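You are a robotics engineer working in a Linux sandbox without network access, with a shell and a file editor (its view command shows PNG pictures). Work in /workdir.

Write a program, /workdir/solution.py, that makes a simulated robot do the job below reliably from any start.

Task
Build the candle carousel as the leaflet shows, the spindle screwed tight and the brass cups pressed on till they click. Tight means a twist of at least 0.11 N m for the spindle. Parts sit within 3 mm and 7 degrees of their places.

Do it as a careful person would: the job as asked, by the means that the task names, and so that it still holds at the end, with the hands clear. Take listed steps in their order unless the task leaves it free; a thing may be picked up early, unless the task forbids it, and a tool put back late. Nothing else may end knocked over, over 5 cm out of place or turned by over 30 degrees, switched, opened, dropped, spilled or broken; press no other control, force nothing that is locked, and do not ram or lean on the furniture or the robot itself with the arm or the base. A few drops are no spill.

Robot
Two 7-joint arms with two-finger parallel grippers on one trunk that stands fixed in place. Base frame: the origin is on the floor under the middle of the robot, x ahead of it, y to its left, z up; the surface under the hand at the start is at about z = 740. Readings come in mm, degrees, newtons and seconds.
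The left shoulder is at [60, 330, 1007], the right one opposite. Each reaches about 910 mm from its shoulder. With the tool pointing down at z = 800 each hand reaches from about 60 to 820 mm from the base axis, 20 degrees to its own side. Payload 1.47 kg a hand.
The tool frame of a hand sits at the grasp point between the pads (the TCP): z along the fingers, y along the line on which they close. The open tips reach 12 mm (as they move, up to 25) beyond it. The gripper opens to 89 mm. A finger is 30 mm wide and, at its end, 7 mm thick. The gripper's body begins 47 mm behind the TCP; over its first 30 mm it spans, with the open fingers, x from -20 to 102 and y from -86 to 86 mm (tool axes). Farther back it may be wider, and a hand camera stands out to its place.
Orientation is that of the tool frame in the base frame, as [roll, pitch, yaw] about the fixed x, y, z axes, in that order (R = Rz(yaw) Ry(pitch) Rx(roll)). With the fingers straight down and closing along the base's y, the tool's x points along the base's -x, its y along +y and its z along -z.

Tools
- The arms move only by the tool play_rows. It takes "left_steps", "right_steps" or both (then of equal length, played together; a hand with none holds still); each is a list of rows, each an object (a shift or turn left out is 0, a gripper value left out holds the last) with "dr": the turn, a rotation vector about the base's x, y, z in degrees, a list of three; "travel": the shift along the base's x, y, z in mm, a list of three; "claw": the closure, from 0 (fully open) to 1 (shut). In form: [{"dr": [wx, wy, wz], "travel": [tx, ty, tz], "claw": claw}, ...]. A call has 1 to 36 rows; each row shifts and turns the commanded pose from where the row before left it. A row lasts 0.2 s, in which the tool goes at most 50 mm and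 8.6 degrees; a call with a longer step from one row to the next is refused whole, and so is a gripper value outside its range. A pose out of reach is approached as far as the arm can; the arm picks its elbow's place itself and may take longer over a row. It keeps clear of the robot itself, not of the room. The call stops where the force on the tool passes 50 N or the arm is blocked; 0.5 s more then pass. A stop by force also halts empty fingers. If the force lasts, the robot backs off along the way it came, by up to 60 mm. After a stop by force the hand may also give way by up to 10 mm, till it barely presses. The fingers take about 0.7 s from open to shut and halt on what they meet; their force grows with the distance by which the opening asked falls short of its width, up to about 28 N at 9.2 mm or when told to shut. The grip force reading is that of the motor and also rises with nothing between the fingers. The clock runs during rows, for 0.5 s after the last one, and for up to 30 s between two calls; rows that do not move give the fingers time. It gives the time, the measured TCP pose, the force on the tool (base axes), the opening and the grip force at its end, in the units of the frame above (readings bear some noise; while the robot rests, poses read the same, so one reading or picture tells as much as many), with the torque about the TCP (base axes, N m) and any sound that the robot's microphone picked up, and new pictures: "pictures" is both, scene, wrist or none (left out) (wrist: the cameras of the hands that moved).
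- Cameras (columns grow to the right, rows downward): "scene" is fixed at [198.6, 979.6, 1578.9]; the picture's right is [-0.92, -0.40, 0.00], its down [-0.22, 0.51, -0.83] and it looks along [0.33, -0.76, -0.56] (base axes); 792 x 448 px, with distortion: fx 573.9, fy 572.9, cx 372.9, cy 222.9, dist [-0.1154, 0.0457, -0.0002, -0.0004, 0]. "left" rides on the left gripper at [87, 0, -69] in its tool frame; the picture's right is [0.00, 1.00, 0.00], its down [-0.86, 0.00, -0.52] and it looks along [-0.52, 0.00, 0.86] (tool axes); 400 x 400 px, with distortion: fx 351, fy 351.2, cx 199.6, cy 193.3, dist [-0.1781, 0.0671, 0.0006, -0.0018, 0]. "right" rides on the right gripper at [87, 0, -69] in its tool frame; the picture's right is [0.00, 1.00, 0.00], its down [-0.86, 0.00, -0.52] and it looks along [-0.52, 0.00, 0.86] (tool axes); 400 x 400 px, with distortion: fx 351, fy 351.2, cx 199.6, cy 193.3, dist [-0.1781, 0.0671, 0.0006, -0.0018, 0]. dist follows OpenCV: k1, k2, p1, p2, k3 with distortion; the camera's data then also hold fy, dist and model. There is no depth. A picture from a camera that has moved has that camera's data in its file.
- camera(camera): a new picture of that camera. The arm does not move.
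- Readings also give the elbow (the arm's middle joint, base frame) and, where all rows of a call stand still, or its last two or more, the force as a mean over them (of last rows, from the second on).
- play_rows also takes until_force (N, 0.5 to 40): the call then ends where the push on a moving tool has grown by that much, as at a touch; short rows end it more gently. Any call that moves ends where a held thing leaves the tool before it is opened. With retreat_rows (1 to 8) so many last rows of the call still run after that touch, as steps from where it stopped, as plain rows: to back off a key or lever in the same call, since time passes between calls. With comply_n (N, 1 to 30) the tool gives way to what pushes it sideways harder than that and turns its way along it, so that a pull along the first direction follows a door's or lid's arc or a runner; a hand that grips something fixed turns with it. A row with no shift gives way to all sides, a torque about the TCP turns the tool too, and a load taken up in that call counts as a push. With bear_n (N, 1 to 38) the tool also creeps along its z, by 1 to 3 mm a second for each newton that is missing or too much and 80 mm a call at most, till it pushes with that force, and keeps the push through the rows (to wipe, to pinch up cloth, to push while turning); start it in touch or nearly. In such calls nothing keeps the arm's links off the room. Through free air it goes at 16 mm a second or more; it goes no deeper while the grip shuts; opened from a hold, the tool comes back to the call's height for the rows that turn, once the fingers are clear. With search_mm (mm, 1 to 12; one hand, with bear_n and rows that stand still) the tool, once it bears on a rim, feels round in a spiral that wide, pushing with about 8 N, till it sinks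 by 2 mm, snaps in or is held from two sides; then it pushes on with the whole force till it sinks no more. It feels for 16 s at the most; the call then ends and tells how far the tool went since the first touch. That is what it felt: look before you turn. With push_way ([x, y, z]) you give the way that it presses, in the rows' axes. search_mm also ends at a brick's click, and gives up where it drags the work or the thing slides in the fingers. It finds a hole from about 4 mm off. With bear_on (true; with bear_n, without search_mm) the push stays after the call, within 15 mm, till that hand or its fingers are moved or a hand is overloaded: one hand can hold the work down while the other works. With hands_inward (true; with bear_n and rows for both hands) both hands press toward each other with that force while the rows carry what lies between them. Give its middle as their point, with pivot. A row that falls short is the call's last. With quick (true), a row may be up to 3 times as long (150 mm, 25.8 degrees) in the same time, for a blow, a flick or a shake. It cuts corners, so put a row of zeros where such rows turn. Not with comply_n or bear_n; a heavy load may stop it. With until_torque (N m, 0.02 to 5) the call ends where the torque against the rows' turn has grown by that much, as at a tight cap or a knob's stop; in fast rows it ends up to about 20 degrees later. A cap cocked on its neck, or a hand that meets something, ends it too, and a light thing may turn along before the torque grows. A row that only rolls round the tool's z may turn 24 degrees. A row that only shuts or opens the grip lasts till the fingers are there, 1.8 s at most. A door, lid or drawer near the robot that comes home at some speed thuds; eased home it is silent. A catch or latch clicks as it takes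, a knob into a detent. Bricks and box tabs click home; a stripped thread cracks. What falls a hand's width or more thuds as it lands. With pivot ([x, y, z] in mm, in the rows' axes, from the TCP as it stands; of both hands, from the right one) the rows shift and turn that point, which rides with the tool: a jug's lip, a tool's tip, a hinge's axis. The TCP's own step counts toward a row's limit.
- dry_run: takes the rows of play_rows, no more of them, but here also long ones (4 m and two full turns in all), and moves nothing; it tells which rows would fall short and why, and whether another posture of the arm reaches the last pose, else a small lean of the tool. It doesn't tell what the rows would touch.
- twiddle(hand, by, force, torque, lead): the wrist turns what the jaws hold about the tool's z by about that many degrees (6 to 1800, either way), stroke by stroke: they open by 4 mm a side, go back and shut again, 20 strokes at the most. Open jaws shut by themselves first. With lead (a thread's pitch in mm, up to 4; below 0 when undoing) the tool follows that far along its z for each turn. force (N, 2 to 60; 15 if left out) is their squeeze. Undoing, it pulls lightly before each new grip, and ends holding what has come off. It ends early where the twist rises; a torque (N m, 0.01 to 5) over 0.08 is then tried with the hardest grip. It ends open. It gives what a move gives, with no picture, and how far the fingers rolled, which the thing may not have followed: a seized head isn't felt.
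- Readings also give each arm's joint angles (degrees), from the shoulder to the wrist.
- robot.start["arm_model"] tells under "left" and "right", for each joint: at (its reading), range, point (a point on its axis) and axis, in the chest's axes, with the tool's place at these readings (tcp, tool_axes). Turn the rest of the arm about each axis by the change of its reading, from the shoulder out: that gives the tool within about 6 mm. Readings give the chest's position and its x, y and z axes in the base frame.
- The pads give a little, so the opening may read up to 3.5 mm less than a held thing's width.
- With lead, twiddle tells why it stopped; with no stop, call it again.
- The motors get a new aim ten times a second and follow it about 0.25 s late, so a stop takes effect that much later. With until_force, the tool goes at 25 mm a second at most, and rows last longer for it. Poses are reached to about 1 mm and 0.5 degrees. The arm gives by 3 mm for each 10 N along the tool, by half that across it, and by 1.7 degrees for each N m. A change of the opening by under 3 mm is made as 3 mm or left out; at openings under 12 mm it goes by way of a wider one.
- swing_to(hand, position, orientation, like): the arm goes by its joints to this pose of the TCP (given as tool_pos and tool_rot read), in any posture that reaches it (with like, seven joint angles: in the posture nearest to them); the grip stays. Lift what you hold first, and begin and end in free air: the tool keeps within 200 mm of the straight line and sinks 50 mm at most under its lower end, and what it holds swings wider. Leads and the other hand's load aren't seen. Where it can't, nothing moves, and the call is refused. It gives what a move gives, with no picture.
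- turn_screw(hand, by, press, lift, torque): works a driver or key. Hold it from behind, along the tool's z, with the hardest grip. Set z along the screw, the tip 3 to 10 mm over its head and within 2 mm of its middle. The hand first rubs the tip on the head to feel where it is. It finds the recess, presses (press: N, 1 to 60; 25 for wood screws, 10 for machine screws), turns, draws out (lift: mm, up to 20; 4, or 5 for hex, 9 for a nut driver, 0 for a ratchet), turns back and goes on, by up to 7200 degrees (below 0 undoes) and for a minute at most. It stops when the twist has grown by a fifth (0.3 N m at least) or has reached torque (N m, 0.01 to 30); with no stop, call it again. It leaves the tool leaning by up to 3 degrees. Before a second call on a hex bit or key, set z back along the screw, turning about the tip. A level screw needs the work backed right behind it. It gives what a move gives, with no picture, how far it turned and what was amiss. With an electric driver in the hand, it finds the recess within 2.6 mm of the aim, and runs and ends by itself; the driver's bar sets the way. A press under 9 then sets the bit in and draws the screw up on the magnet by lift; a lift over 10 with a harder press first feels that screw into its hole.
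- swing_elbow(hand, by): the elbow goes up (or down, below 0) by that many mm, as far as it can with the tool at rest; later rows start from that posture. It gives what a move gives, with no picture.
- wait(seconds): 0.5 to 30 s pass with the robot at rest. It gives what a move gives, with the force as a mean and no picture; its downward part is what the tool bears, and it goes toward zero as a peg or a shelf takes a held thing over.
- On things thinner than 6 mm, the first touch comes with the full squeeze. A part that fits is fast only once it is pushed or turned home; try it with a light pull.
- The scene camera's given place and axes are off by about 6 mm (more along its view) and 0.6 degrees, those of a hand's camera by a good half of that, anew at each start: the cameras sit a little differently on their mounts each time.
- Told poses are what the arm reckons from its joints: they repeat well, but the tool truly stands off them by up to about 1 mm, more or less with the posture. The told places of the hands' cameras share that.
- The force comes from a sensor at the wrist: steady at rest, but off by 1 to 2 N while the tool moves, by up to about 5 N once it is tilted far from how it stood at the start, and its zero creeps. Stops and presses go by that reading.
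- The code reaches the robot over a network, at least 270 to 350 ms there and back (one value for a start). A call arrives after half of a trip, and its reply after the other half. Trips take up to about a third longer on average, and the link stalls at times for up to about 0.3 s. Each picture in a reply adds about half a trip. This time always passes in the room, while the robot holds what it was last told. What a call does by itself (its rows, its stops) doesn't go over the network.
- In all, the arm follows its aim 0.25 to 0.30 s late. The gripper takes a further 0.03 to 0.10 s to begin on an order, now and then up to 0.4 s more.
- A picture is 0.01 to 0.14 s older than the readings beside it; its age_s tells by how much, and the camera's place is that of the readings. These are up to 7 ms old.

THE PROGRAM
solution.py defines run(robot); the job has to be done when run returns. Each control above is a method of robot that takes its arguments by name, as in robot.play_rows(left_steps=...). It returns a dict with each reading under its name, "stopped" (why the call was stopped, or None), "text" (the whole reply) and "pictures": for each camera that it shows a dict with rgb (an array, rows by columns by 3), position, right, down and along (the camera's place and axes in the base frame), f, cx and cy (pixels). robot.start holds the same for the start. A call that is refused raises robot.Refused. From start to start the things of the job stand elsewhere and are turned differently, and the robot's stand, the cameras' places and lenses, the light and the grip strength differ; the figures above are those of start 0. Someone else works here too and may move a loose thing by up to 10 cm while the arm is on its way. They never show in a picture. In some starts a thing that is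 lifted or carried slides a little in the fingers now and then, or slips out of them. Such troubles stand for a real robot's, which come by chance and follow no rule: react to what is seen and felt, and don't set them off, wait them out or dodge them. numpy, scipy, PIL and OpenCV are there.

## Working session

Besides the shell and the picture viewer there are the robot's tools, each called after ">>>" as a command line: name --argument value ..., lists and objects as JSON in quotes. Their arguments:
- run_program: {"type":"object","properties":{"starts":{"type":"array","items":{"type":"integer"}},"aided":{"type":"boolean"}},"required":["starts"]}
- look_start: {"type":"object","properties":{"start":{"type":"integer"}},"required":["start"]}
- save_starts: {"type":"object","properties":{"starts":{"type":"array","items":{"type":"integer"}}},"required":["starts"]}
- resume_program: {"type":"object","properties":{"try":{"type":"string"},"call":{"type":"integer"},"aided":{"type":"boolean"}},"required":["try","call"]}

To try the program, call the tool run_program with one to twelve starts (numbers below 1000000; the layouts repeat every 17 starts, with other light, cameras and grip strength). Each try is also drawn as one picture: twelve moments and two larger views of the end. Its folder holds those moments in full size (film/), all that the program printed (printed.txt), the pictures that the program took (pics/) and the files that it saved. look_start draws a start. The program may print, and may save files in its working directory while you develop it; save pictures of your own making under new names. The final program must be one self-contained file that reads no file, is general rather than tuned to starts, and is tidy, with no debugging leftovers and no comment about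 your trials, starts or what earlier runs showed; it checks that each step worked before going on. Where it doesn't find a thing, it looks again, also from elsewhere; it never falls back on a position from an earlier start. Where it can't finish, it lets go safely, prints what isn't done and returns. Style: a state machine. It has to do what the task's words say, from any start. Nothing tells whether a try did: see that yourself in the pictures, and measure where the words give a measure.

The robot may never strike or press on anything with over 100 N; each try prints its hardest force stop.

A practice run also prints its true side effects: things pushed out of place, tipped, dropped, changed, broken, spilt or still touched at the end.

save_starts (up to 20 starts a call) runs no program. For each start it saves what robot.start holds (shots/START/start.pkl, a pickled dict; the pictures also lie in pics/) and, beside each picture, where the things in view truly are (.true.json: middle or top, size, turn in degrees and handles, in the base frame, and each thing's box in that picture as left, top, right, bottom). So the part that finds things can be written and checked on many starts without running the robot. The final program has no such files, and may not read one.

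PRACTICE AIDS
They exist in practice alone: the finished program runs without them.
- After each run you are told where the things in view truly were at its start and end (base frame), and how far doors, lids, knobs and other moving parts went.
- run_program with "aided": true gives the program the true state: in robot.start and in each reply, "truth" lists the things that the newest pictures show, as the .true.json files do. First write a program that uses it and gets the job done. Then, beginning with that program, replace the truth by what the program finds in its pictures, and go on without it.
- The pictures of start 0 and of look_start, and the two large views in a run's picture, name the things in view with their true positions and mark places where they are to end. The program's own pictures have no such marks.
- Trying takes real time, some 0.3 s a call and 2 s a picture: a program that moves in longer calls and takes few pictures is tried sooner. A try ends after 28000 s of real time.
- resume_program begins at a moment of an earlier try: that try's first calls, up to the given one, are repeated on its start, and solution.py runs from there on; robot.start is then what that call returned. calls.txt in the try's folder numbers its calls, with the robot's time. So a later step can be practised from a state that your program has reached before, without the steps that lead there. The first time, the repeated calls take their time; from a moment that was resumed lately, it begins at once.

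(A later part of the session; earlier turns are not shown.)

```bash
cd /workdir/dev; cat m2_view.py m2b_fit.py
```

```text
# ---------------------------------------------------------------- pictures


def ramp(x, zero, one):
    return np.clip((x - zero) / (one - zero), 0, 1)


class View:
    """One picture: where its camera stood, and how much each pixel looks like each material."""

    def __init__(self, picture, name, screens, doubt, mount=None, white=None):
        self.name, self.screens, self.doubt, self.drift = name, screens, doubt, np.zeros(3)
        axes = np.array([picture[k] for k in ("right", "down", "along")], float).T
        self.told = pose(picture["position"], Rotation.from_matrix(axes).as_matrix())
        self.place(np.eye(4) if mount is None else mount)
        self.f = np.array([picture["f"], picture.get("fy", picture["f"])], float)
        self.centre = np.array([picture["cx"], picture["cy"]], float)
        self.dist = np.array(picture.get("dist", [0] * 5), float)
        image = cv2.GaussianBlur(np.asarray(picture["rgb"], np.float32), (0, 0), 0.7)
        self.size = np.array(image.shape[1::-1])
        self.white = self.table_colour(image) if white is None else white
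        image = image / self.white.astype(np.float32)
        self.image = image / np.float32(np.percentile(image[..., 1], 60))
        self.maps = self.materials()

    def place(self, mount):
        self.pose = self.told @ mount
        self.eye = self.pose[:3, 3]

    def table_colour(self, image):
        grid = np.mgrid[4:self.size[0]:6, 4:self.size[1]:6].reshape(2, -1).T
        pixels = image[grid[:, 1], grid[:, 0]]
        spots = self.on_level(grid, TABLE)
        plain = (np.ptp(pixels, axis=1) < 0.3 * pixels.max(1)) & (pixels[:, 1] > 0.6 * np.median(pixels[:, 1]))
        table = plain & (abs(spots[:, 0] - 520) < 260) & (abs(spots[:, 1]) < 470)
        pixels = pixels[table if table.sum() > 100 else plain]
        return np.median(pixels / pixels[:, 1:2], axis=0)

    def materials(self):
        r, g, b = np.moveaxis(self.image, -1, 0)
        rich = (r - b) / (r + 0.04)
        hue = np.degrees(np.arctan2(g - b, r - g))
        tinted = ramp(rich, 0.14, 0.28) * ramp(r - b, 0.04, 0.09)
        maps = np.empty(r.shape + (6,), np.float32)
        maps[..., RED] = tinted * ramp(hue, 19, 11) * ramp(hue, -40, -25)
        maps[..., WALNUT] = tinted * ramp(hue, 12, 19) * ramp(hue, 43, 37) * ramp(rich, 0.72, 0.62)
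        maps[..., WOOD] = tinted * ramp(hue, 35, 42) * ramp(hue, 80, 68) * ramp(rich, 0.68, 0.58)
        maps[..., GOLD] = ramp(rich, 0.54, 0.66) * ramp(hue, 28, 40) * ramp(r - b, 0.06, 0.14)
        maps[..., GOLD] = np.maximum(maps[..., GOLD], tinted * ramp(hue, 66, 74) * ramp(hue, 125, 110) * ramp(g, 1.0, 1.3))
        maps[..., BLACK] = (1 - tinted) * ramp(g, 0.62, 0.45)
        maps[..., GREY] = (1 - tinted) * ramp(g, 0.3, 0.5)
        return maps

    def flat(self, points):
        """Points on the ideal picture plane, and their depths."""
        local = (points - self.eye) @ self.pose[:3, :3]
        return local[..., :2] / np.maximum(local[..., 2:], 1.0), local[..., 2]

    def distort(self, xy):
        k1, k2, p1, p2 = self.dist[:4]
        x, y = np.moveaxis(np.clip(xy, -2, 2), -1, 0)
        rr = x * x + y * y
        gain = 1 + rr * (k1 + k2 * rr)
        bent = np.stack([x * gain + 2 * p1 * x * y + p2 * (rr + 2 * x * x),
                         y * gain + 2 * p2 * x * y + p1 * (rr + 2 * y * y)], -1)
        return bent * self.f + self.centre

    def pixels(self, points):
        xy, depth = self.flat(np.asarray(points, float))
        return np.where(depth[..., None] > 10, self.distort(xy), -99.0)

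    def within(self, pixels, margin=2):
        return ((pixels >= margin) & (pixels <= self.size - 1 - margin)).all(-1)

    def directions(self, xy):
        return np.c_[xy, np.ones(len(xy))] @ self.pose[:3, :3].T

    def rays(self, pixels):
        ideal = cv2.undistortPoints(((np.reshape(pixels, (-1, 2)) - self.centre) / self.f)[:, None], np.eye(3), self.dist)
        return self.directions(ideal[:, 0])

    def on_level(self, pixels, z):
        rays = self.rays(pixels)
        return self.eye + rays * ((z - self.eye[2]) / np.minimum(rays[:, 2], -1e-3))[:, None]

    @staticmethod
    def sample(image, pixels):
        flat = pixels.reshape(-1, 2).astype(np.float32)
        rows = np.zeros((-(-len(flat) // 512) * 512, 2), np.float32)
        rows[:len(flat)] = flat
        out = cv2.remap(image, rows.reshape(-1, 512, 2), None, cv2.INTER_LINEAR, borderMode=cv2.BORDER_REPLICATE)
        return out.reshape(len(rows), -1)[:len(flat)].reshape(pixels.shape[:-1] + image.shape[2:])

    def shows(self, points, screens):
        """Which of the points lie in the picture with nothing in front of them."""
        flat = points.reshape(-1, 3)
        clear = cast(self.eye, self.screens + screens, flat - self.eye)[0] > 1
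        return (clear & self.within(self.pixels(flat))).reshape(points.shape[:-1])

    def outline(self, solids, T, screens, spacing=4.0):
        """Visible points where a model's material ends: model points, picture normals, materials, origins."""
        found = []
        for index, solid in enumerate(solids):
            xy, depth = self.flat(put(T, solid.corners))
            if not solid.crisp or depth.min() < 12:
                continue
            a = cv2.convexHull(xy.astype(np.float32) * 1000, returnPoints=False)[:, 0]
            b = np.roll(a, -1)
            side = xy[b] - xy[a]
            ends = np.cumsum(norm(side) * self.f[0])
            marks = np.arange(0.5, max(8, min(150, int(ends[-1] / spacing))))
            marks *= ends[-1] / len(marks)
            k = np.searchsorted(ends, marks)
            share = 1 - (ends[k] - marks) / (norm(side[k]) * self.f[0])
            normal = unit(side[k][:, ::-1] * [1, -1])
            normal *= np.sign((normal * (xy[a[k]] - xy.mean(0))).sum(1))[:, None]
            points = solid.corners[a[k]] + share[:, None] * (solid.corners[b[k]] - solid.corners[a[k]])
            found.append(np.c_[points, normal, np.full(len(k), solid.material), np.full(len(k), index), a[k], b[k], share])
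        if not found:
            return np.zeros((0, 10))
        found = np.concatenate(found)
        found = found[self.within(self.pixels(put(T, found[:, :3])), 4)]
        xy = self.flat(put(T, found[:, :3]))[0]
        step = found[:, 3:5] / self.f[0]
        shapes = [(solids, T)] + list(screens)
        inner = cast(self.eye, shapes, self.directions(xy - 0.3 * step))
        outer = cast(self.eye, shapes, self.directions(xy + 2.0 * step))
        depth = self.flat(put(T, found[:, :3]))[1]
        clear = (outer[0] > depth - 1) | (outer[2] < len(solids))
        return found[(inner[2] == found[:, 6]) & (outer[1] != found[:, 5]) & clear]

    def edges(self, outline, T, reach):
        """For each outline point, the offset (pixels) to the matching edge in the picture, or nan."""
        steps = np.arange(-reach - 3, reach + 3.1, 0.5)
        xy = self.flat(put(T, outline[:, :3]))[0]
        pixels = self.distort(xy[:, None] + outline[:, None, 3:5] * steps[None, :, None] / self.f[0])
        colour = self.sample(self.image, pixels) @ np.array([[1, 0, 0.12], [-1, 1, 0.12], [0, -1, 0.12]])
        member = np.zeros(pixels.shape[:2])
        for material in np.unique(outline[:, 5]).astype(int):
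            rows = outline[:, 5] == material
            member[rows] = self.sample(np.ascontiguousarray(self.maps[..., material]), pixels[rows])
        slope = norm(np.roll(colour, 1, 1) - np.roll(colour, -1, 1))
        inside = np.maximum(np.roll(member, 2, 1), np.roll(member, 4, 1))
        fall = np.clip(inside - np.minimum(np.roll(member, -3, 1), np.roll(member, -5, 1)), 0, 1)
        peak = (slope >= np.roll(slope, 1, 1)) & (slope > np.roll(slope, -1, 1)) & (abs(steps) <= reach)
        merit = np.sqrt(slope) * fall * peak * (fall > 0.3) * self.within(pixels) * np.exp(-0.5 * (steps / reach) ** 2)
        rows, k = np.arange(len(outline)), np.clip(merit.argmax(1), 1, len(steps) - 2)
        before, at, after = (slope[rows, k + d] for d in (-1, 0, 1))
        offset = steps[k] + 0.25 * (after - before) / np.maximum(2 * at - before - after, 1e-9)
        return np.where(merit[rows, k] > 0.04, offset, np.nan)

    def slopes(self, points, normals):
        """How fast points move along their picture normals (pixels per mm), as base-frame vectors."""
        xy, depth = self.flat(points)
        return np.c_[normals, -(normals * xy).sum(1)] @ self.pose[:3, :3].T * (self.f[0] / depth)[:, None]


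# ---------------------------------------------------------------- fitting shapes to pictures

LOOSE = (8.0, 8.0, 8.0, 10.0, 10.0, 10.0)
LEVEL = (8.0, 8.0, 0.6, 0.15, 0.15, 10.0)
FIXED = (1e-3,) * 6


class Body:
    """A shape whose pose is being fitted. 'spread' is the doubt about it along and about 'axes'.

    It shows in one picture only if that is named; with 'feet', the lowest of them likely touches the table.
    """

    def __init__(self, solids, T, spread=LOOSE, axes=None, pivot=None, only=None, feet=None):
        self.solids, self.pose, self.spread, self.only, self.feet = solids, T.copy(), np.array(spread, float), only, feet
        self.axes = np.eye(3) if axes is None else axes
        self.pivot = np.mean([s.middle for s in solids], axis=0) if pivot is None else pivot
        self.support, self.count, self.match, self.in_sight = 0.0, 0, 0.0, 0.0

    def good(self, support=0.6, count=15):
        return self.support >= support and self.count >= count

    def rate(self, kind, evidence):
        """Note how well the colours bear the pose out; returns the area that they confirm."""
        confirmed, self.in_sight = weigh(evidence, kind.skin, self.pose[None, :3, :3], self.pose[None, :3, 3])[:, 0]
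        self.match = confirmed / max(self.in_sight, 1)
        return confirmed


def fit(bodies, views, screens=(), reaches=(10, 6, 3, 2), datum=None, mounts=None):
    """Move the bodies till their outlines lie on the pictures' edges.

    Each picture but the datum may shift a little, since an arm stands off its told pose. With mounts
    (a pose for each hand's camera) the cameras' places on their mounts are fitted too.
    """
    names = list(mounts or ())
    first_view, first_mount = 6 * len(bodies), 6 * len(bodies) + 4 * len(views)
    spread = np.concatenate([b.spread for b in bodies] + [[1e-3 if v is datum else v.doubt] * 3 + [0.3] for v in views]
                            + [[4, 4, 4, 0.5, 0.5, 0.5]] * len(names))
    total = np.zeros(len(spread))
    for final, reach in [(False, r) for r in reaches] + [(True, 2)]:
        rows, offsets, weights, tallies = [], [], [], np.zeros((len(bodies), 2))
        for (i, body), (j, view) in itertools.product(enumerate(bodies), enumerate(views)):
            if body.only not in (None, view):
                continue
            drift = total[first_view + 4 * j:][:4]
            view.drift = drift[:3].copy()
            T = body.pose if body.only else shifted(body.pose, drift[:3])
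            hiding = list(screens) + [(b.solids, shifted(b.pose, drift[:3])) for b in bodies if b is not body and not b.only]
            outline = view.outline(body.solids, T, [] if body.only else view.screens + hiding)
            if len(outline) < 3:
                continue
            offset = view.edges(outline, T, reach) - drift[3]
            tallies[i] += (abs(offset) < 1.3).sum(), len(offset)
            outline, offset = outline[np.isfinite(offset)], offset[np.isfinite(offset)]
            points = put(T, outline[:, :3])
            slope = view.slopes(points, outline[:, 3:5])
            row = np.zeros((len(points), len(spread)))
            row[:, 6 * i:6 * i + 6] = np.c_[slope @ body.axes, np.radians(np.cross(points - put(T, body.pivot), slope)) @ body.axes]
            if not body.only:
                row[:, first_view + 4 * j:][:, :4] = np.c_[slope, np.ones(len(points))]
            if view.name in names:
                axes = view.pose[:3, :3]
                row[:, first_mount + 6 * names.index(view.name):][:, :6] = \
                    -np.c_[slope @ axes, np.radians(np.cross(points - view.eye, slope)) @ axes]
            rows.append(row)
            offsets.append(offset)
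            weights.append(np.full(len(offset), 4 * min(1, 50 / max(len(offset), 1))))
        for body, (matched, count) in zip(bodies, tallies):
            body.support, body.count = matched / max(count, 1), int(matched)
        if final or not rows:
            return
        for i, body in enumerate(bodies):
            foot = None if body.feet is None else min(put(body.pose, body.feet), key=lambda point: point[2])
            if foot is not None and foot[2] < TABLE + 1 + views[0].doubt:
                rows.append(np.zeros((1, len(spread))))
                rows[-1][0, 6 * i:6 * i + 6] = 0.5 * np.r_[EZ, np.radians(np.cross(foot - put(body.pose, body.pivot), EZ))]
                offsets.append([0.5 * (TABLE - foot[2])])
                weights.append([4 if foot[2] > TABLE - 1 else 40])
        rows, offsets, weights = np.concatenate(rows), np.concatenate(offsets), np.concatenate(weights)
        step = np.zeros(len(spread))
        for scale in (1.0, 0.6, 0.35, 0.25, 0.25):
            weighted = rows.T * (weights / (1 + ((offsets - rows @ step) / max(0.5, scale * reach)) ** 2))
            step = np.linalg.solve(weighted @ rows + np.diag(spread ** -2), weighted @ offsets - total * spread ** -2)
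        total += step
        for i, body in enumerate(bodies):
            move, spin = step[6 * i:6 * i + 6].reshape(2, 3) @ body.axes.T
            body.pose = shifted(turned(body.pose, turn(spin), put(body.pose, body.pivot)), move)
        for k, name in enumerate(names):
            move, spin = step[first_mount + 6 * k:][:6].reshape(2, 3)
            mounts[name] = mounts[name] @ pose(move, turn(spin))
        for view in views:
            if view.name in names:
                view.place(mounts[view.name])


class Evidence:
    """What speaks for and against each material at each pixel, with known things left out."""

    CELL = 3

    def __init__(self, view, known):
        self.view, self.cells = view, -(-view.size // self.CELL)[::-1]
        self.rays = view.rays((np.indices(self.cells)[::-1].reshape(2, -1).T + 0.5) * self.CELL - 0.5)
        self.depth = np.full(view.size[::-1], 1e5, np.float32)
        self.taken = np.zeros(view.maps.shape, bool)
        self.explain(view.screens + known)

    def explain(self, shapes):
        def spread(cells):
            grown = cv2.dilate(cells.reshape(*self.cells, -1).astype(np.float32), np.ones((3, 3)))
            return grown.repeat(self.CELL, 0).repeat(self.CELL, 1)[:self.view.size[1], :self.view.size[0]]

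        depth, material, number = cast(self.view.eye, shapes, self.rays)
        self.depth = np.minimum(self.depth, -spread(-np.minimum(depth, 1e5)))
        self.taken |= spread((number >= 0)[:, None] & ((material[:, None] == range(6)) | np.isin(material, (GREY, BLACK))[:, None])) > 0
        maps = self.view.maps
        self.votes = maps * np.where(self.taken, 0.5, 1.3).astype(np.float32) - 0.3 - 0.7 * maps[..., GREY:GREY + 1]
        self.free = maps * ~(self.taken | self.taken[..., WOOD:WOOD + 1])

    def seeds(self, material, height, spacing):
        """Rays through unexplained pixels of a material, about 'spacing' mm apart at that height."""
        mask = cv2.blur(np.ascontiguousarray(self.free[..., material]), (3, 3)) > 0.6
        pixels = np.argwhere(mask)[::2, ::-1].astype(float)
        if not len(pixels):
            return np.zeros((0, 3))
        spots = self.view.on_level(pixels, height)
        spots = spots[norm(spots - self.view.eye) < 1600]
        return spots[np.unique((spots / spacing).round(), axis=0, return_index=True)[1]]

    def weigh(self, surface, rotations, positions):
        """For each pose, the area (mm2) that the picture confirms less the area it denies, and the area in sight."""
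        points = np.einsum("nij,kj->nki", rotations, surface[:, :3]) + positions[:, None]
        sight = unit(np.einsum("nji,nj->ni", rotations, self.view.eye - points.mean(1)))
        area = np.maximum(sight @ surface[:, 3:6].T, 0) * surface[:, 7]
        xy, depth = self.view.flat(points)
        pixels = self.view.distort(xy)
        u, v = np.moveaxis(np.clip(pixels.round(), 0, self.view.size - 1).astype(int), -1, 0)
        area = area * self.view.within(pixels, 0) * (depth > 10) * (self.depth[v, u] > depth - 4)
        return (self.votes[v, u, surface[:, 6].astype(int)] * area).sum(1), area.sum(1)


def weigh(evidence, surface, rotations, positions):
    total = np.zeros((2, len(positions)))
    for start in range(0, len(positions), 4000):
        part = slice(start, start + 4000)
        for item in evidence:
            total[:, part] += item.weigh(surface, rotations[part], positions[part])
    return total


def polish(kind, evidence, T):
    """Random search round a pose for the best match of areas."""
    rng = np.random.default_rng(1)
    rotation, anchor = T[:3, :3], put(T, kind.anchor)
    for scale in (1.0, 0.7, 0.5, 0.35, 0.2):
        noise = rng.normal(0, scale, (160, 6)) * np.repeat([4.0, min(12, 500 / kind.reach)], 3) * (np.arange(160) > 0)[:, None]
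        rotations, anchors = turn(noise[:, 3:]) @ rotation, anchor + noise[:, :3]
        positions = anchors - rotations @ kind.anchor
        score = weigh(evidence, kind.skin, rotations, positions)[0]
        floating = (rotations[:, 2] @ kind.hull.T).min(1) + positions[:, 2] - TABLE
        score -= abs(score.max()) * np.where(floating < 0, -0.03, 0.004) * floating
        best = np.argsort(-score)[:5]
        rotation, anchor = turn(noise[best, 3:].mean(0)) @ rotation, anchors[best].mean(0)
    return pose(anchor - rotation @ kind.anchor, rotation)


def settle(kind, body, views, screens, datum=None):
    """Fit once more as standing square on the table, if the part nearly does."""
    if kind.stands and angle(body.pose[:3, 2], EZ) < 250 / kind.reach + 4 and abs(body.pose[2, 3] - TABLE) < 7:
        level = turned(body.pose, align(body.pose[:3, 2], EZ), put(body.pose, kind.anchor))
        level[2, 3] = TABLE
        square = Body(kind.solids, level, LEVEL)
        fit([square], views, screens, (6, 4, 2), datum)
        if square.support > body.support - 0.15:
            return square
    return body


def best_of(kind, evidence, screens, rotations, positions, tries):
    """Polish and fit the most promising of many resting poses; returns the body that fits best, or None."""
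    score = weigh(evidence, kind.skin, rotations, positions)[0] * np.where(kind.stands & (rotations[:, 2, 2] > 0.999), 1.25, 1)
    views, best, merit = [e.view for e in evidence], None, 0
    for _ in range(tries):
        if not len(score) or score.max() < 60:
            break
        k = score.argmax()
        anchors = positions + rotations @ kind.anchor
        alike = angle(rotations[:, :, 2], rotations[k, :, 2]) < 25
        if not kind.round:
            alike &= angle(rotations[:, :, 0], rotations[k, :, 0]) < 25
        score[alike & (norm(anchors - anchors[k]) < max(15, 0.3 * kind.reach))] = -1
        body = Body(kind.solids, polish(kind, evidence, pose(positions[k], rotations[k])), feet=kind.hull)
        fit([body], views, screens, (8, 5, 3, 2))
        body = settle(kind, body, views, screens)
        confirmed = body.rate(kind, evidence) * (1.25 if kind.stands and body.pose[2, 2] > 0.999 else 1)
        if body.good(0.45) and body.match > 0.35 and confirmed * body.support > merit:
            best, merit = body, confirmed * body.support
        if best is body and body.good(0.85, 40) and body.match > 0.75:
            break
    return best


def any_attitude(kind):
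    if kind.round:
        return np.array([align(EZ, d) for d in directions(200)])
    return np.array([align(EX, d) @ turn(EX * a) for d in directions(100) for a in range(0, 360, 22)])


def search(kind, evidence, screens, near, radius, thorough=False):
    """Look for a part that rests within 'radius' of a place. Thorough: also leaning or raised in any way."""
    spacing = max(5.0, 0.12 * min(kind.reach, 60))
    found = []
    for item in evidence:
        spots = item.seeds(kind.key, TABLE + 15, spacing)
        spots = spots[norm(spots[:, :2] - near[:2]) < radius + 30]
        if not len(spots):
            continue
        sets = [(spots, kind.rests, (0, 5) if kind.name in ("candle", "vane") else (0,))]
        if thorough:
            crowd = np.array([len(n) for n in cKDTree(spots).query_ball_point(spots, 0.45 * kind.reach)], float)
            cores = []
            while crowd.max() > 1 and len(cores) < 3:
                close = norm(spots - spots[crowd.argmax()]) < 0.45 * kind.reach
                cores.append(spots[close].mean(0))
                crowd[norm(spots - cores[-1]) < 0.7 * kind.reach] = 0
            sets.append((np.reshape(cores, (-1, 3)), any_attitude(kind), (0, 10, 22)))
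        for seeds, rotations, lifts in sets:
            seeds = seeds[np.random.default_rng(2).permutation(len(seeds))[:16000 // len(rotations)]]
            heights = TABLE - (rotations[:, 2] @ (kind.hull - kind.anchor).T).min(1)
            for lift in lifts:
                rays = seeds - item.view.eye
                anchors = item.view.eye + rays[:, None] * ((heights + lift - item.view.eye[2]) / rays[:, 2:])[..., None]
                poses = np.tile(rotations, (len(seeds), 1, 1)), (anchors - rotations @ kind.anchor).reshape(-1, 3)
                score = weigh([item], kind.skin[::2], *poses)[0] - 1e6 * (norm(anchors[..., :2] - near[:2]).ravel() > radius)
                keep = np.argsort(-score)[:400]
                found.append([p[keep[score[keep] > 0]] for p in poses])
    if not found:
        return None
    rotations, positions = (np.concatenate(p) for p in zip(*found))
    return best_of(kind, evidence, screens, rotations, positions, 8 if thorough else 4)


def colour_cue(material):
    return lambda view, pixels: view.sample(np.ascontiguousarray(view.maps[..., material]), pixels)


def slot_cue(view, pixels):
    light = view.sample(np.ascontiguousarray(view.image[..., 0]), pixels)
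    return ramp(light / np.percentile(light, 70), 0.75, 0.5)


def spun_to_marks(views, screens, T, marks, span, cue):
    """The pose, turned about its z axis by up to 'span' degrees, at which its marks show best; or None."""
    turns = np.arange(-span - 6, span + 6.1, 0.5)
    spots = put(T, np.einsum("nij,kj->nki", rot_z(turns), marks))
    total, count = np.zeros((2, len(turns)))
    for view in views:
        shown = view.shows(spots + view.drift, screens)
        if shown.any():
            cues = np.zeros(shown.shape)
            cues[shown] = cue(view, view.pixels(spots[shown] + view.drift))
            total, count = total + cues.sum(1), count + shown.sum(1)
    mean = total / (count + 3)
    top = (mean - 0.0008 * abs(turns) - (abs(turns) > span)).argmax()
    if mean[top] < np.percentile(mean, 20) + 0.2:
        return None
    peak = np.maximum(mean - 0.6 * mean[top], 0) * (abs(turns - turns[top]) < 25)
    return T @ pose(rotation=rot_z(turns @ peak / peak.sum()))
```

```bash
cd /workdir/dev; cat m3_arm.py m4_cell.py
```

```text
# ---------------------------------------------------------------- the arms

SHOULDER = {"left": np.array([60.0, 330, 1007]), "right": np.array([60.0, -330, 1007])}
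MIRROR = {"left": np.array([-1.0, 1, -1, 1, -1, 1, -1]), "right": np.ones(7)}
LOW, HIGH = np.array([[-175.0, -116, -175, 12, -175, -95, -175], [175, 118, 175, 170, 175, 178, 175]])
UPPER, FORE, WRIST = np.array([[52.5, 0, 293], [-77.5, 0, 342.5], [-76, 0, 246.8]])
JOINT_AXES = (2, 1, 2, 1, 2, 1, 2)
# Each link as capsules in its own frame: link, one end, other end, radius.
CAPSULES = [(0, (0, 0, -260), (0, 0, -130), 60), (0, (0, 0, -110), (0, 0, 0), 48),
            (1, (0, -5, 0), (0, 95, 0), 48), (1, (0, 95, 0), (0, 90, 80), 42), (1, (0, 90, 80), (0, 0, 110), 44),
            (1, (0, 0, 110), (0, 0, 200), 46), (2, (-52, 0, -110), (-52, 0, -15), 46), (2, (-52, 0, -60), (0, 0, 0), 46),
            (2, (0, 5, 0), (0, -88, 0), 45), (3, (0, -88, 0), (-65, -85, 85), 38), (3, (-65, -85, 85), (-77, 0, 100), 42),
            (3, (-77, 0, 100), (-77, 0, 190), 42), (4, (0, 0, -160), (0, -60, -80), 36), (4, (0, -60, -80), (0, -68, 0), 32),
            (4, (0, -65, 0), (0, 25, 0), 40), (5, (0, 15, 0), (-76, 0, -10), 42), (5, (-76, 0, -10), (-76, 0, 70), 42)]
BALLS = np.array([(link, *centre, radius) for link, a, b, radius in CAPSULES
                  for centre in np.linspace(a, b, int(math.dist(a, b) / 40) + 2)])

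LINK_SOLIDS = {hand: [[Solid((np.array([a, b])[:, None] + radius * directions(14)).reshape(-1, 3) * [1, MIRROR[hand][0], 1], GREY, False)
                       for link, a, b, radius in CAPSULES if link == k] for k in range(6)] for hand in HANDS}
NO_END = np.zeros((0, 4))


def hand_balls(opening, load=()):
    """Balls (x, y, z, radius) in the tool frame that hold the hand and the points of its load."""
    y, tip = opening / 2, tip_reach(opening)
    balls = [(-45, 0, -102, 32), (92, 0, -82, 34), (58, 0, -108, 26)]
    for s in (-1, 1):
        balls += [(0, s * 26, -74, 44), (0, s * 20, -130, 48), (0, s * (y + 5), tip - 14, 21),
                  (0, s * (y + 10), tip - 45, 24), (0, s * (36 + 0.75 * y), -58 - 0.4 * y, 28)]
    load = np.reshape(load, (-1, 3))
    load = load[np.unique((load / 10).round(), axis=0, return_index=True)[1]]
    return np.r_[balls, np.c_[load, np.full(len(load), 6)]]


def links(hand, Q):
    """Origins and axes of the seven links for rows of joint angles; the last is the tool."""
    Q = np.atleast_2d(Q) * MIRROR[hand] + [0, 0, 0, 0, 0, 0, 180]
    axes = list(itertools.accumulate((rot_about(axis, Q[:, k]) for k, axis in enumerate(JOINT_AXES)), np.matmul))
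    shoulder = np.tile(SHOULDER[hand], (len(Q), 1))
    elbow = shoulder + axes[2] @ UPPER
    wrist = elbow + axes[3] @ FORE
    return np.stack([shoulder, shoulder, elbow, elbow, wrist, wrist, wrist + axes[5] @ WRIST], 1), np.stack(axes, 1)


def tool_at(hand, q):
    origins, axes = links(hand, q)
    return pose(origins[0, 6], axes[0, 6])


def balls_at(hand, Q, end):
    """Centres (for each row of joint angles), radii and links of the balls that hold an arm with its end."""
    origins, axes = links(hand, Q)
    balls = np.r_[BALLS * [1, 1, MIRROR[hand][0], 1, 1], np.c_[np.full(len(end), 6), end]]
    link = balls[:, 0].astype(int)
    return origins[:, link] + np.einsum("nkij,kj->nki", axes[:, link], balls[:, 1:4]), balls[:, 4], link


def postures(hand, T):
    """Joint angles that give a tool pose, for a range of angles of the last joint."""
    q7 = np.arange(-170.0, 171, 2)
    R = T[:3, :3] @ rot_z(-q7 - 180)
    d = np.einsum("nij,ni->nj", R, T[:3, 3] - SHOULDER[hand] - R @ WRIST)
    with np.errstate(invalid="ignore"):
        bend = np.arccos(((d * d).sum(1) - UPPER @ UPPER - FORE @ FORE) / (2 * norm(UPPER) * norm(FORE)))
        q4 = np.degrees(bend + math.atan2(*UPPER[::2]) - math.atan2(*FORE[::2]))
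        v = rot_y(-q4) @ UPPER + FORE
        q5 = np.degrees(np.arcsin(-d[:, 1] / v[:, 0]))
    rows = np.flatnonzero(np.isfinite(q5))
    q5 = np.r_[q5[rows], 180 - q5[rows]]
    R, d, v, q4, q7 = (x[np.tile(rows, 2)] for x in (R, d, v, q4, q7))
    q6 = np.degrees(np.arctan2(v[:, 0] * np.cos(np.radians(q5)), v[:, 2]) - np.arctan2(d[:, 0], d[:, 2]))
    U = R @ rot_y(-q6) @ rot_z(-q5) @ rot_y(-q4)
    q1, q2, q3 = np.degrees([np.arctan2(U[:, 1, 2], U[:, 0, 2]), np.arccos(U[:, 2, 2].clip(-1, 1)), np.arctan2(U[:, 2, 1], -U[:, 2, 0])])
    Q = wrap(np.r_[np.c_[q1, q2, q3, q4, q5, q6, q7], np.c_[q1 + 180, -q2, q3 + 180, q4, q5, q6, q7]] * MIRROR[hand])
    return Q[slack(Q) > 5]


def slack(Q):
    return np.minimum(Q - LOW, HIGH - Q).min(-1)


def strain(Q):
    """Cost of postures: near joint limits, stretched out or twisted."""
    near_limits = (np.maximum(0, 28 - np.minimum(Q - LOW, HIGH - Q)) ** 2).sum(-1)
    return 0.04 * near_limits + 0.06 * abs(Q[..., 2]) + 0.03 * abs(Q[..., 4]) + 0.1 * np.maximum(0, Q[..., 1])


def follow(hand, q, T):
    """The posture that a straight move from q to a tool pose ends in, or None if the arm can't make it."""
    for _ in range(60):
        origins, axes = (x[0] for x in links(hand, q))
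        error = np.r_[T[:3, 3] - origins[6], 3 * turn_of(T[:3, :3] @ axes[6].T)]
        if norm(error) < 0.3:
            return q
        spins = axes[range(7), :, JOINT_AXES] * MIRROR[hand][:, None]
        jacobian = np.c_[np.radians(np.cross(spins, origins[6] - origins[[0, 0, 0, 2, 4, 4, 6]])), 3 * spins].T
        step = jacobian.T @ np.linalg.solve(jacobian @ jacobian.T + 0.01 * np.eye(6), error * min(1, 40 / norm(error)))
        q = q + step
        if slack(q) < 2 or abs(step).max() > 45:
            break
    return None


class Surroundings:
    """What an arm has to keep off: table, room, a cloud of things, itself and the other arm's balls."""

    def __init__(self, hand, room, cloud, other, floor, whim):
        self.hand, self.room, self.cloud, self.floor, self.whim = hand, room, cloud, floor, whim
        self.tree, self.other = cKDTree(cloud), other

    def beside(self, other):
        """The same surroundings with the other arm elsewhere."""
        around = copy.copy(self)
        around.other = other
        return around

    def gaps(self, Q, end, floor=TABLE):
        """For each posture the least clearance of the arm with the balls at its end."""
        centres, radii, link = balls_at(self.hand, Q, end)
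        moving = centres[:, link > 0]
        gap = np.minimum(self.tree.query(moving, distance_upper_bound=130)[0], moving[..., 2] - floor)
        if self.room:
            gap = np.minimum(gap, self.room.gap(moving) + 10 * (link[link > 0] == 1))
        gap = (gap - radii[link > 0]).min(1)
        forearm = np.r_[(link[:len(BALLS)] < 4) | (BALLS[:, 3] < -70), np.zeros(len(end), bool)]
        pairs = [(link == 6, centres[:, forearm], radii[forearm] - 10), (link >= 4, centres[:, link < 2], radii[link < 2] - 10),
                 (link > 1, self.other[0], self.other[1])]
        for own, others, sizes in pairs:
            own_centres = centres[:, own]
            squares = ((own_centres ** 2).sum(2)[:, :, None] + (others ** 2).sum(2)[:, None]
                       - 2 * own_centres @ others.transpose(0, 2, 1))
            gap = np.minimum(gap, (np.sqrt(abs(squares)) - radii[own, None] - sizes).min((1, 2), initial=999))
        return gap

    def hand_gap(self, T, boxes):
        """Clearance of the hand's boxes from things and room, and from the table."""
        near = self.cloud[self.tree.query_ball_point(put(T, (20, 0, -70)), 150)]
        points = put(T, box_corners(boxes))
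        return min(box_gap(boxes, put(inv(T), near)), self.room.gap(points).min()), points[:, 2].min() - TABLE

    def free_air(self, q, end):
        """The nearest posture above q from which the arm can swing freely, or None."""
        T, least = tool_at(self.hand, q), min(self.gaps(q, end)[0] - 6, 2)
        for slant in (EZ, unit(EZ + 0.6 * unit([430 - T[0, 3], -T[1, 3], 0]))):
            raised = q
            for lift in range(15, 230, 15):
                if raised is None or self.gaps(raised, end)[0] < least:
                    break
                if self.gaps(raised, end, self.floor)[0] > 12:
                    return raised
                raised = follow(self.hand, raised, shifted(T, lift * slant))
        return None

    def passable(self, a, b, end, margin):
        Q = np.linspace(a, b, int(abs(a - b).max() / 3) + 2)
        return all(self.gaps(part, end, self.floor).min() > margin for part in (Q[2::5], Q) if len(part))

    def route(self, a, b, end):
        """Postures that lead from a to b with the joints moving evenly from each to the next, or None."""
        margin = min(22, self.gaps(np.array([a, b]), end, self.floor).min() - 3)
        if self.passable(a, b, end, margin):
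            return [a, b]
        rng = np.random.default_rng(3)
        nodes = a + rng.uniform(0, 1, (700, 1)) * (b - a) + rng.normal(0, 1, (700, 7)) * rng.choice([8, 18, 40], (700, 1))
        nodes[:200] = rng.choice([a, b], 200) + rng.normal(0, 12, (200, 7))
        nodes = nodes[slack(nodes) > 8]
        nodes = np.r_[[a, b], rng.permutation(nodes[self.gaps(nodes, end, self.floor) > 28])[:150]]
        tips = links(self.hand, nodes)[0][:, 6]
        cost = norm(nodes[:, None] - nodes) + 0.3 * norm(tips[:, None] - tips) + 20
        cost += cost ** 2 / 400
        cost[0, 1] = cost[1, 0] = 0
        checked = set()
        for _ in range(250):
            before = dijkstra(cost, indices=0, return_predecessors=True)[1]
            chain = [1]
            while chain[0] > 0:
                chain.insert(0, before[chain[0]])
            if chain[0] < 0:
                break
            for i, j in zip(chain, chain[1:]):
                if (i, j) not in checked and not self.passable(nodes[i], nodes[j], end, margin if min(i, j) < 2 else 20):
                    cost[i, j] = cost[j, i] = 0
                    break
                checked.add((i, j))
            else:
                return list(nodes[chain])
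        return None
# ---------------------------------------------------------------- the robot among the things

PARKED = {"left": np.array([-20.0, -38, 0, 132, 0, 86, 0]), "right": np.array([-6.0, -44, 3, 131, 2, 92, 0])}
DRAW_BACK = 55


def drawn_back(T, by=DRAW_BACK):
    return T @ pose((0, 0, -by))


class Trouble(Exception):
    """A step did not go as it should."""


class Refusal(Trouble):
    """The robot would not take a call, and nothing moved."""


class Thing:
    """One part: loose, held in a hand, or mounted on a host."""

    def __init__(self, kind, T):
        self.kind, self.pose = kind, T
        self.hand = self.grasp = self.in_hand = self.rest = self.host = self.offset = None

    @property
    def loose(self):
        return not self.hand and not self.host

    @property
    def spot(self):
        return put(self.pose, self.kind.anchor)

    @property
    def cloud(self):
        return put(self.pose, self.kind.cloud)

    def lose(self):
        """It is no longer where it was: the table below is the first place to look."""
        self.hand = self.host = None
        self.pose = shifted(self.pose, EZ * (TABLE - self.cloud[:, 2].min()))


class Cell:
    """The robot's controls and readings, with what it knows of the room and the things in it."""

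    def __init__(self, robot):
        self.robot, self.reading = robot, dict(robot.start)
        self.room, self.things, self.floor = None, [], TABLE + 170
        self.mounts, self.doubt, self.whites = {hand: np.eye(4) for hand in HANDS}, 5.0, {}
        self.engaged, self.sounds, self.unrest, self.rng = {}, [], 0, np.random.default_rng(5)

    def call(self, control, **arguments):
        try:
            reply = getattr(self.robot, control)(**arguments)
        except self.robot.Refused as refusal:
            raise Refusal(f"{control} was refused: {refusal}") from refusal
        self.reading.update(reply)
        self.sounds += [line for line in reply["text"].splitlines() if line.startswith("heard")]
        self.update_poses()
        for thing in self.things:
            if thing.hand and self.opening(thing.hand) < 0.3 * thing.grasp.width:
                thing.lose()
                raise Trouble(f"the {thing.kind.name} has slipped out of the fingers")
        return reply

    def update_poses(self):
        for thing in self.things:
            if thing.hand:
                thing.pose = self.tool(thing.hand) @ thing.in_hand
            elif thing.host:
                thing.pose = thing.host.pose @ thing.offset

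    def tool(self, hand):
        axes = Rotation.from_euler("xyz", self.reading[hand + "_tool_rot"], degrees=True).as_matrix()
        return pose(self.reading[hand + "_tool_pos"], axes)

    def joints(self, hand):
        return np.array(self.reading[hand + "_joint angles"], float)

    def opening(self, hand):
        return max(0.0, self.reading[hand + "_opening"])

    def force(self, hand):
        return np.array(self.reading[hand + "_contact_force"], float)

    def load(self, hand):
        return next((thing for thing in self.things if thing.hand == hand), None)

    def all_of(self, kind):
        return [thing for thing in self.things if thing.kind is kind]

    def end(self, hand):
        load = self.load(hand)
        return hand_balls(self.opening(hand), put(load.in_hand, load.kind.cloud) if load else ())

    def whim(self):
        """A random cost that grows with each trouble, so that a plan that failed isn't chosen again and again."""
        return self.rng.uniform(0, 6 * self.unrest)

    def surroundings(self, hand, without=(), parked=False):
        """The obstacles of an arm, with the other arm as it stands or as it would stand parked."""
        other = OTHER[hand]
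        clouds = [thing.cloud for thing in self.things if not thing.hand and thing not in without]
        cloud = np.concatenate(clouds + [self.room.cloud if self.room else np.zeros((1, 3))])
        balls = balls_at(other, PARKED[other], hand_balls(89)) if parked else balls_at(other, self.joints(other), self.end(other))
        return Surroundings(hand, self.room, cloud, balls, self.floor, self.whim)

    def shapes(self, without=()):
        return [(t.kind.solids, t.pose) for t in self.things if t not in without] + (self.room.screens() if self.room else [])

    def arm_shapes(self, hand):
        origins, axes = links(hand, self.joints(hand))
        shapes = [(solids, pose(origins[0, k], axes[0, k])) for k, solids in enumerate(LINK_SOLIDS[hand])]
        return shapes + [(hand_solids(self.opening(hand)) + LENS_BOX, self.tool(hand))]

    def view_of(self, camera, picture):
        screens = [shape for hand in HANDS if hand != camera for shape in self.arm_shapes(hand)]
        if camera in HANDS:
            screens.append((hand_solids(self.opening(camera)), self.tool(camera)))
        doubt = self.doubt if camera in HANDS else 7.0
        return View(picture, camera, screens, doubt, self.mounts.get(camera), self.whites.get(camera))

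    def look(self, camera):
        return self.view_of(camera, self.call("camera", camera=camera)["pictures"][camera])

    def play(self, hand, rows, **options):
        """Play rows with one hand; returns why it stopped early, or None."""
        for start in range(0, len(rows), 36):
            stop = self.call("play_rows", **{hand + "_steps": rows[start:start + 36]}, **options)["stopped"]
            if stop:
                return stop
        return None

    def glide(self, hand, T, pace=25.0, **options):
        """Straight move to a tool pose at 'pace' mm a row; returns why it stopped early, or None."""
        now = self.tool(hand)
        shift, spin = T[:3, 3] - now[:3, 3], turn_of(T[:3, :3] @ now[:3, :3].T)
        count = math.ceil(max(norm(shift) / pace, norm(spin) / 5, 1))
        return self.play(hand, [{"travel": (shift / count).tolist(), "dr": (spin / count).tolist()}] * count, **options)

    def move(self, hand, T, pace=25.0, within=2.0, **options):
        """Straight move that has to arrive."""
        for _ in range(4):
            distance, twist = apart(T, self.tool(hand))
            if distance < within and twist < within:
                return
            stop = self.glide(hand, T, pace, **options)
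            if stop:
                raise Trouble(f"the {hand} hand was stopped: {stop}")
        if apart(T, self.tool(hand))[0] > within + 1.5:
            raise Trouble(f"the {hand} hand falls short of its aim")

    def press(self, hand, push, zero):
        """One step toward an upward force on the tool and none sideways; the arm gives most along the fingers."""
        along, lack = self.tool(hand)[:3, 2], EZ * push - (self.force(hand) - zero)
        self.play(hand, [{"travel": (-0.15 * lack - 0.22 * along * (along @ lack)).tolist()}])
        return self.force(hand)[2] - zero[2]

    def set_opening(self, hand, opening):
        if opening == 0 or abs(opening - self.opening(hand)) > 2:
            self.play(hand, [{"claw": float(np.clip(1 - opening / 89, 0, 1))}])

    def close_on(self, hand, grasp, tool):
        """Go in along the fingers and shut them."""
        self.move(hand, drawn_back(tool, 35), within=0.6)
        self.engaged[hand] = grasp.opening
        self.glide(hand, tool, 5, until_force=8)
        dbg("  in", (inv(tool) @ self.tool(hand))[:3, 3], self.force(hand))
        if apart(tool, self.tool(hand))[0] > 3:
            raise Trouble(f"the {hand} hand met something on its way in")
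        self.set_opening(hand, 0)
        dbg("  shut", self.reading[hand + "_opening"], grasp.width, self.reading[hand + "_grip_force"], self.force(hand))
        if not max(grasp.width - 4.5, 0.3 * grasp.width) < self.opening(hand) < grasp.width + 2.5:
            raise Trouble(f"the {hand} hand shut to {self.opening(hand):.0f} mm on a width of {grasp.width} mm")

    def disengage(self, hand):
        """Open the fingers as they were before the grasp, and draw them back."""
        if hand in self.engaged:
            self.set_opening(hand, self.engaged.pop(hand))
            self.move(hand, drawn_back(self.tool(hand)), 12)

    def swing(self, hand, q, splits=3):
        """Go by the joints into a posture; a swing that is refused is made in halves."""
        T = tool_at(hand, q)
        orientation = Rotation.from_matrix(T[:3, :3]).as_euler("xyz", degrees=True).tolist()
        try:
            stop = self.call("swing_to", hand=hand, position=T[:3, 3].tolist(), orientation=orientation, like=q.tolist())["stopped"]
        except Refusal:
            if not splits:
                return self.move(hand, T)
            self.swing(hand, (self.joints(hand) + q) / 2, splits - 1)
            return self.swing(hand, q, splits - 1)
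        if stop or norm(links(hand, q)[0] - links(hand, self.joints(hand))[0]).max() > 60:
            raise Trouble(f"the {hand} arm didn't get into its posture: {stop}")
        return None

    def go(self, hand, q, make_way=True):
        """Rise into free air, swing over and come down into a posture. The other arm is parked if need be."""
        end, around = self.end(hand), self.surroundings(hand)
        start, goal = around.free_air(self.joints(hand), end), around.free_air(q, end)
        route = None if start is None or goal is None else around.route(start, goal, end)
        if not route:
            if not make_way:
                raise Trouble(f"no free way for the {hand} arm")
            self.go(OTHER[hand], PARKED[OTHER[hand]], False)
            return self.go(hand, q, False)
        self.move(hand, tool_at(hand, start))
        for a, b in zip(route, route[1:]):
            pieces = math.ceil(max(abs(b - a)[:6].max() / 70, abs(b - a)[6] / 150, 0.01))
            for between in np.linspace(a, b, pieces + 1)[1:]:
                self.swing(hand, between)
        return self.move(hand, tool_at(hand, q))

    def park(self, hand):
        if abs(self.joints(hand) - PARKED[hand]).max() > 12:
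            self.go(hand, PARKED[hand])
```

```bash
cd /workdir/dev; cat m5_plan.py
```

```text
# ---------------------------------------------------------------- choosing grasps and viewpoints


class Stance:
    """A hand at a part: the tool's pose, and the postures there and drawn back along the fingers."""

    def __init__(self, cost, hand, q, back=None, grasp=None, part=None):
        self.cost, self.hand, self.q, self.back, self.grasp, self.part = cost, hand, q, back, grasp, part
        self.tool, self.onward = tool_at(hand, q), None


def best_first(trials):
    """Each trial yields rising costs and, if it succeeds, a Stance at last. Yields the stances, cheapest first."""
    heap = [(0, k, trial) for k, trial in enumerate(trials)]
    while heap:
        _, k, trial = heapq.heappop(heap)
        if isinstance(trial, Stance):
            yield trial
            continue
        step = next(trial, None)
        if step is not None:
            heapq.heappush(heap, (step.cost, k, step) if isinstance(step, Stance) else (step, k, trial))


def best(trials):
    return next(best_first(trials), None)


def good_postures(around, Q, end, near=None, floor=TABLE):
    """The few best of some postures that keep clear, with their costs."""
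    Q = Q[::len(Q) // 70 + 1]
    gaps = around.gaps(Q, end, floor)
    costs = strain(Q) + 0.015 * np.maximum(0, 45 - gaps) ** 2
    if near is not None:
        costs += 0.02 * abs(Q - near).sum(1)
    return [(costs[k], Q[k]) for k in np.argsort(costs) if gaps[k] > 13][:9:3]


def stance_trial(around, kind, grasp, part, tool, cost, near=None):
    """Can the hand stand so at a part, draw back from there empty, and rise from there loaded?"""
    cost += around.whim()
    yield cost
    Q = postures(around.hand, tool)
    if not len(Q):
        return
    yield cost + strain(Q).min()
    least = np.inf
    for T in [drawn_back(tool, d) for d in (0, 18, 36, DRAW_BACK)] + [shifted(tool, EZ * h) for h in (20, 45)]:
        gap, above = around.hand_gap(T, grasp.boxes)
        least = min(least, gap)
        if gap < 2 or above < 1.2:
            return
    cost += 0.2 * max(0, 12 - least) ** 2
    yield cost + strain(Q).min()
    empty, loaded = hand_balls(grasp.opening), hand_balls(grasp.width, put(inv(tool) @ part, kind.cloud))
    for extra, q in good_postures(around, Q, NO_END, near):
        yield cost + extra
        back = follow(around.hand, q, drawn_back(tool))
        if back is not None and around.free_air(back, empty) is not None and around.free_air(q, loaded) is not None:
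            yield Stance(cost + extra, around.hand, q, back, grasp, part)
            return


class Planner:
    """Plans how one part gets from where it is to one of its goals (poses)."""

    def __init__(self, cell, thing, goals):
        self.cell, self.thing, self.kind, self.goals = cell, thing, thing.kind, goals
        self.around = {hand: cell.surroundings(hand, [thing], parked=True) for hand in HANDS}
        self.known = {}

    def once(self, key, work):
            self.known[key] = work()

    def placing(self, hand, grasp, in_hand, goals, near=None):
        """The best stance in which the held part lies at one of the goals, given as (cost, pose)."""
        parts = ((cost, goal @ spin) for cost, goal in goals for spin in self.kind.spins)
        return best(stance_trial(self.around[hand], self.kind, grasp, part, part @ inv(in_hand), cost, near) for cost, part in parts)

    def fitting(self, hand, grasp):
        return grasp.fitting and self.once((hand, grasp), lambda: self.placing(hand, grasp, grasp.in_hand, self.goals))

    def takers(self, giver, grasp, in_hand):
        """Fitting grasps that the other hand can take meanwhile: (cost, grasp, its tool in the giver's tool frame)."""
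        own, offers = box_points(grasp.boxes), []
        for other in self.kind.grasps:
            fitting = self.fitting(OTHER[giver], other)
            for spin in self.kind.spins[::2] if fitting else ():
                T = in_hand @ spin @ other.tool
                gap = np.inf
                for A in (T, drawn_back(T, 25), shifted(T, EZ * 25)):
                    gap = min(gap, box_gap(other.boxes, put(inv(A), own))) if gap > 8 else gap
                if gap > 8:
                    offers.append((other.cost + fitting.cost + 0.1 * max(0, 25 - gap) ** 2, other, T))
        return sorted(offers, key=lambda offer: offer[0])

    def free_spots(self, hand):
        """Places on the table with room for the part, as (cost, point); handy ones are cheapest."""
        grid = np.mgrid[320:640:30, -400:400:30, TABLE:TABLE + 1].reshape(3, -1).T
        room = np.minimum(cKDTree(self.around[hand].cloud[:, :2]).query(grid[:, :2])[0], self.cell.room.gap(grid + EZ * 20))
        room -= self.kind.reach
        costs = 0.04 * norm(grid[:, :2] - [430, 0.4 * SHOULDER[hand][1]]) + 0.01 * np.maximum(0, 90 - room) ** 2
        return [(costs[k], grid[k]) for k in np.argsort(costs) if room[k] > 12]

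    def resting(self, hand, grasp, in_hand, attitude):
        """The best stance for laying the part down in that attitude, turned any way."""
        height = -(self.kind.hull @ attitude[2]).min()
        middle = attitude @ self.kind.anchor * [1, 1, 0]
        spins = [rot_z(a) for a in range(0, 360, 30)]
        parts = [(cost, pose(spot + EZ * height - spin @ middle, spin @ attitude))
                 for cost, spot in self.free_spots(hand)[:24:4] for spin in spins]
        return best(stance_trial(self.around[hand], self.kind, grasp, part, part @ inv(in_hand), cost) for cost, part in parts)

    def onward(self, hand, grasp):
        """The cost of going on from a grasp: to the goal, by the other hand, or by way of the table."""
        fitting = self.fitting(hand, grasp)
        if fitting:
            return fitting.cost
        takers = self.takers(hand, grasp, grasp.in_hand)
        if takers:
            return 15 + takers[0][0]
        if self.kind.stands and self.resting(hand, grasp, grasp.in_hand, UPRIGHT):
            return 50
        return None

    def pick_trial(self, hand, grasp, spin, penalty):
        part = self.thing.pose @ spin
        for step in stance_trial(self.around[hand], self.kind, grasp, part, part @ grasp.tool, grasp.cost + penalty):
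            if not isinstance(step, Stance):
                yield step
                continue
            yield step.cost
            onward = self.once(("onward", hand, grasp.in_hand.tobytes(), grasp.opening), lambda: self.onward(hand, grasp))
            if onward is not None:
                step.cost += onward
                yield step

    def pick(self, failed):
        """The best stance for picking the part up; grasps that failed on it before cost more."""
        stances = best_first(self.pick_trial(hand, grasp, spin, 15 * failed.count(grasp))
                             for hand in HANDS for grasp in self.kind.grasps for spin in self.kind.spins)
        return next(stances, None)

    def meeting_trial(self, giver, cost, tool, grasp, relative):
        taker, other, cost = OTHER[giver], tool @ relative, cost + self.cell.whim()
        yield cost
        Q, P = postures(giver, tool), postures(taker, other)
        if not len(Q) or not len(P):
            return
        yield cost + strain(Q).min() + strain(P).min()
        giving, taking = self.around[giver], self.around[taker]
        for extra, q in good_postures(giving, Q, self.cell.end(giver), floor=giving.floor)[:1]:
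            beside = taking.beside(balls_at(giver, q, hand_balls(self.thing.grasp.opening)))
            for more, p in good_postures(beside, P, NO_END):
                back, away = follow(taker, p, drawn_back(other)), follow(giver, q, drawn_back(tool))
                if back is None or away is None:
                    continue
                empty = hand_balls(grasp.opening)
                if min(beside.gaps(back, empty, taking.floor)[0], taking.gaps(p, empty, taking.floor)[0]) > 13:
                    stance = Stance(cost + extra + more, giver, q, away)
                    stance.onward = Stance(0, taker, p, back, grasp)
                    yield stance
                    return

    def meeting(self):
        """The giver's stance for a handover low over a free part of the table; 'onward' is the taker's."""
        giver, rng, trials = self.thing.hand, np.random.default_rng(4), []
        takers = self.takers(giver, self.thing.grasp, self.thing.in_hand)[:12]
        spots = self.free_spots(giver)[:40]
        if not takers or not spots:
            return None
        inward = unit([0.35, -0.6 * np.sign(SHOULDER[giver][1]), -0.7])
        for axes in Rotation.random(2500, random_state=4).as_matrix():
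            cost, grasp, relative = takers[rng.integers(len(takers))]
            lean = angle(axes[:, 2], inward), angle(axes @ relative[:3, 2], inward * [1, -1, 1])
            if max(lean) < 75:
                price, spot = spots[rng.integers(len(spots))]
                height = rng.uniform(110, 260)
                tool = pose(spot + EZ * height - axes @ relative[:3, 3] / 2, axes)
                trials.append(self.meeting_trial(giver, cost + 0.3 * price + 0.04 * height + 0.08 * sum(lean), tool, grasp, relative))
        return best(trials)


def viewpoint(cell, hand, marks, ranges, elevations, wish=None, ignore=(), parked=False):
    """The best stance from which a hand's camera sees the marks; 'wish' prices each line of sight."""
    marks = np.reshape(marks, (-1, 3))
    around, end, near = cell.surroundings(hand, parked=parked), cell.end(hand), cell.joints(hand)
    screens = cell.shapes(ignore) + ([] if parked else cell.arm_shapes(OTHER[hand]))

    def trial(cost, distance, elevation, azimuth, roll):
        axes = rot_z(azimuth) @ rot_y(90 + elevation) @ rot_z(90 + roll)
        eye = marks.mean(0) - axes[:, 2] * distance
        cost += around.whim() + (wish(axes[:, 2]) if wish else 0)
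        yield cost
        Q = postures(hand, pose(eye, axes) @ inv(LENS))
        if len(Q):
            yield cost + strain(Q).min()
            cost += 60 * (cast(eye, screens, marks - eye)[0] < 1).mean()
            yield cost + strain(Q).min()
            for extra, q in good_postures(around, Q, end, near, cell.floor)[:1]:
                yield Stance(cost + extra, hand, q)

    choices = itertools.product(enumerate(ranges), enumerate(elevations), range(0, 360, 20), (0, 60, -60, 120, -120, 180))
    return best(trial(5 * i + 3 * j + 0.02 * abs(roll), distance, elevation, azimuth, roll)
                for (i, distance), (j, elevation), azimuth, roll in choices)
```

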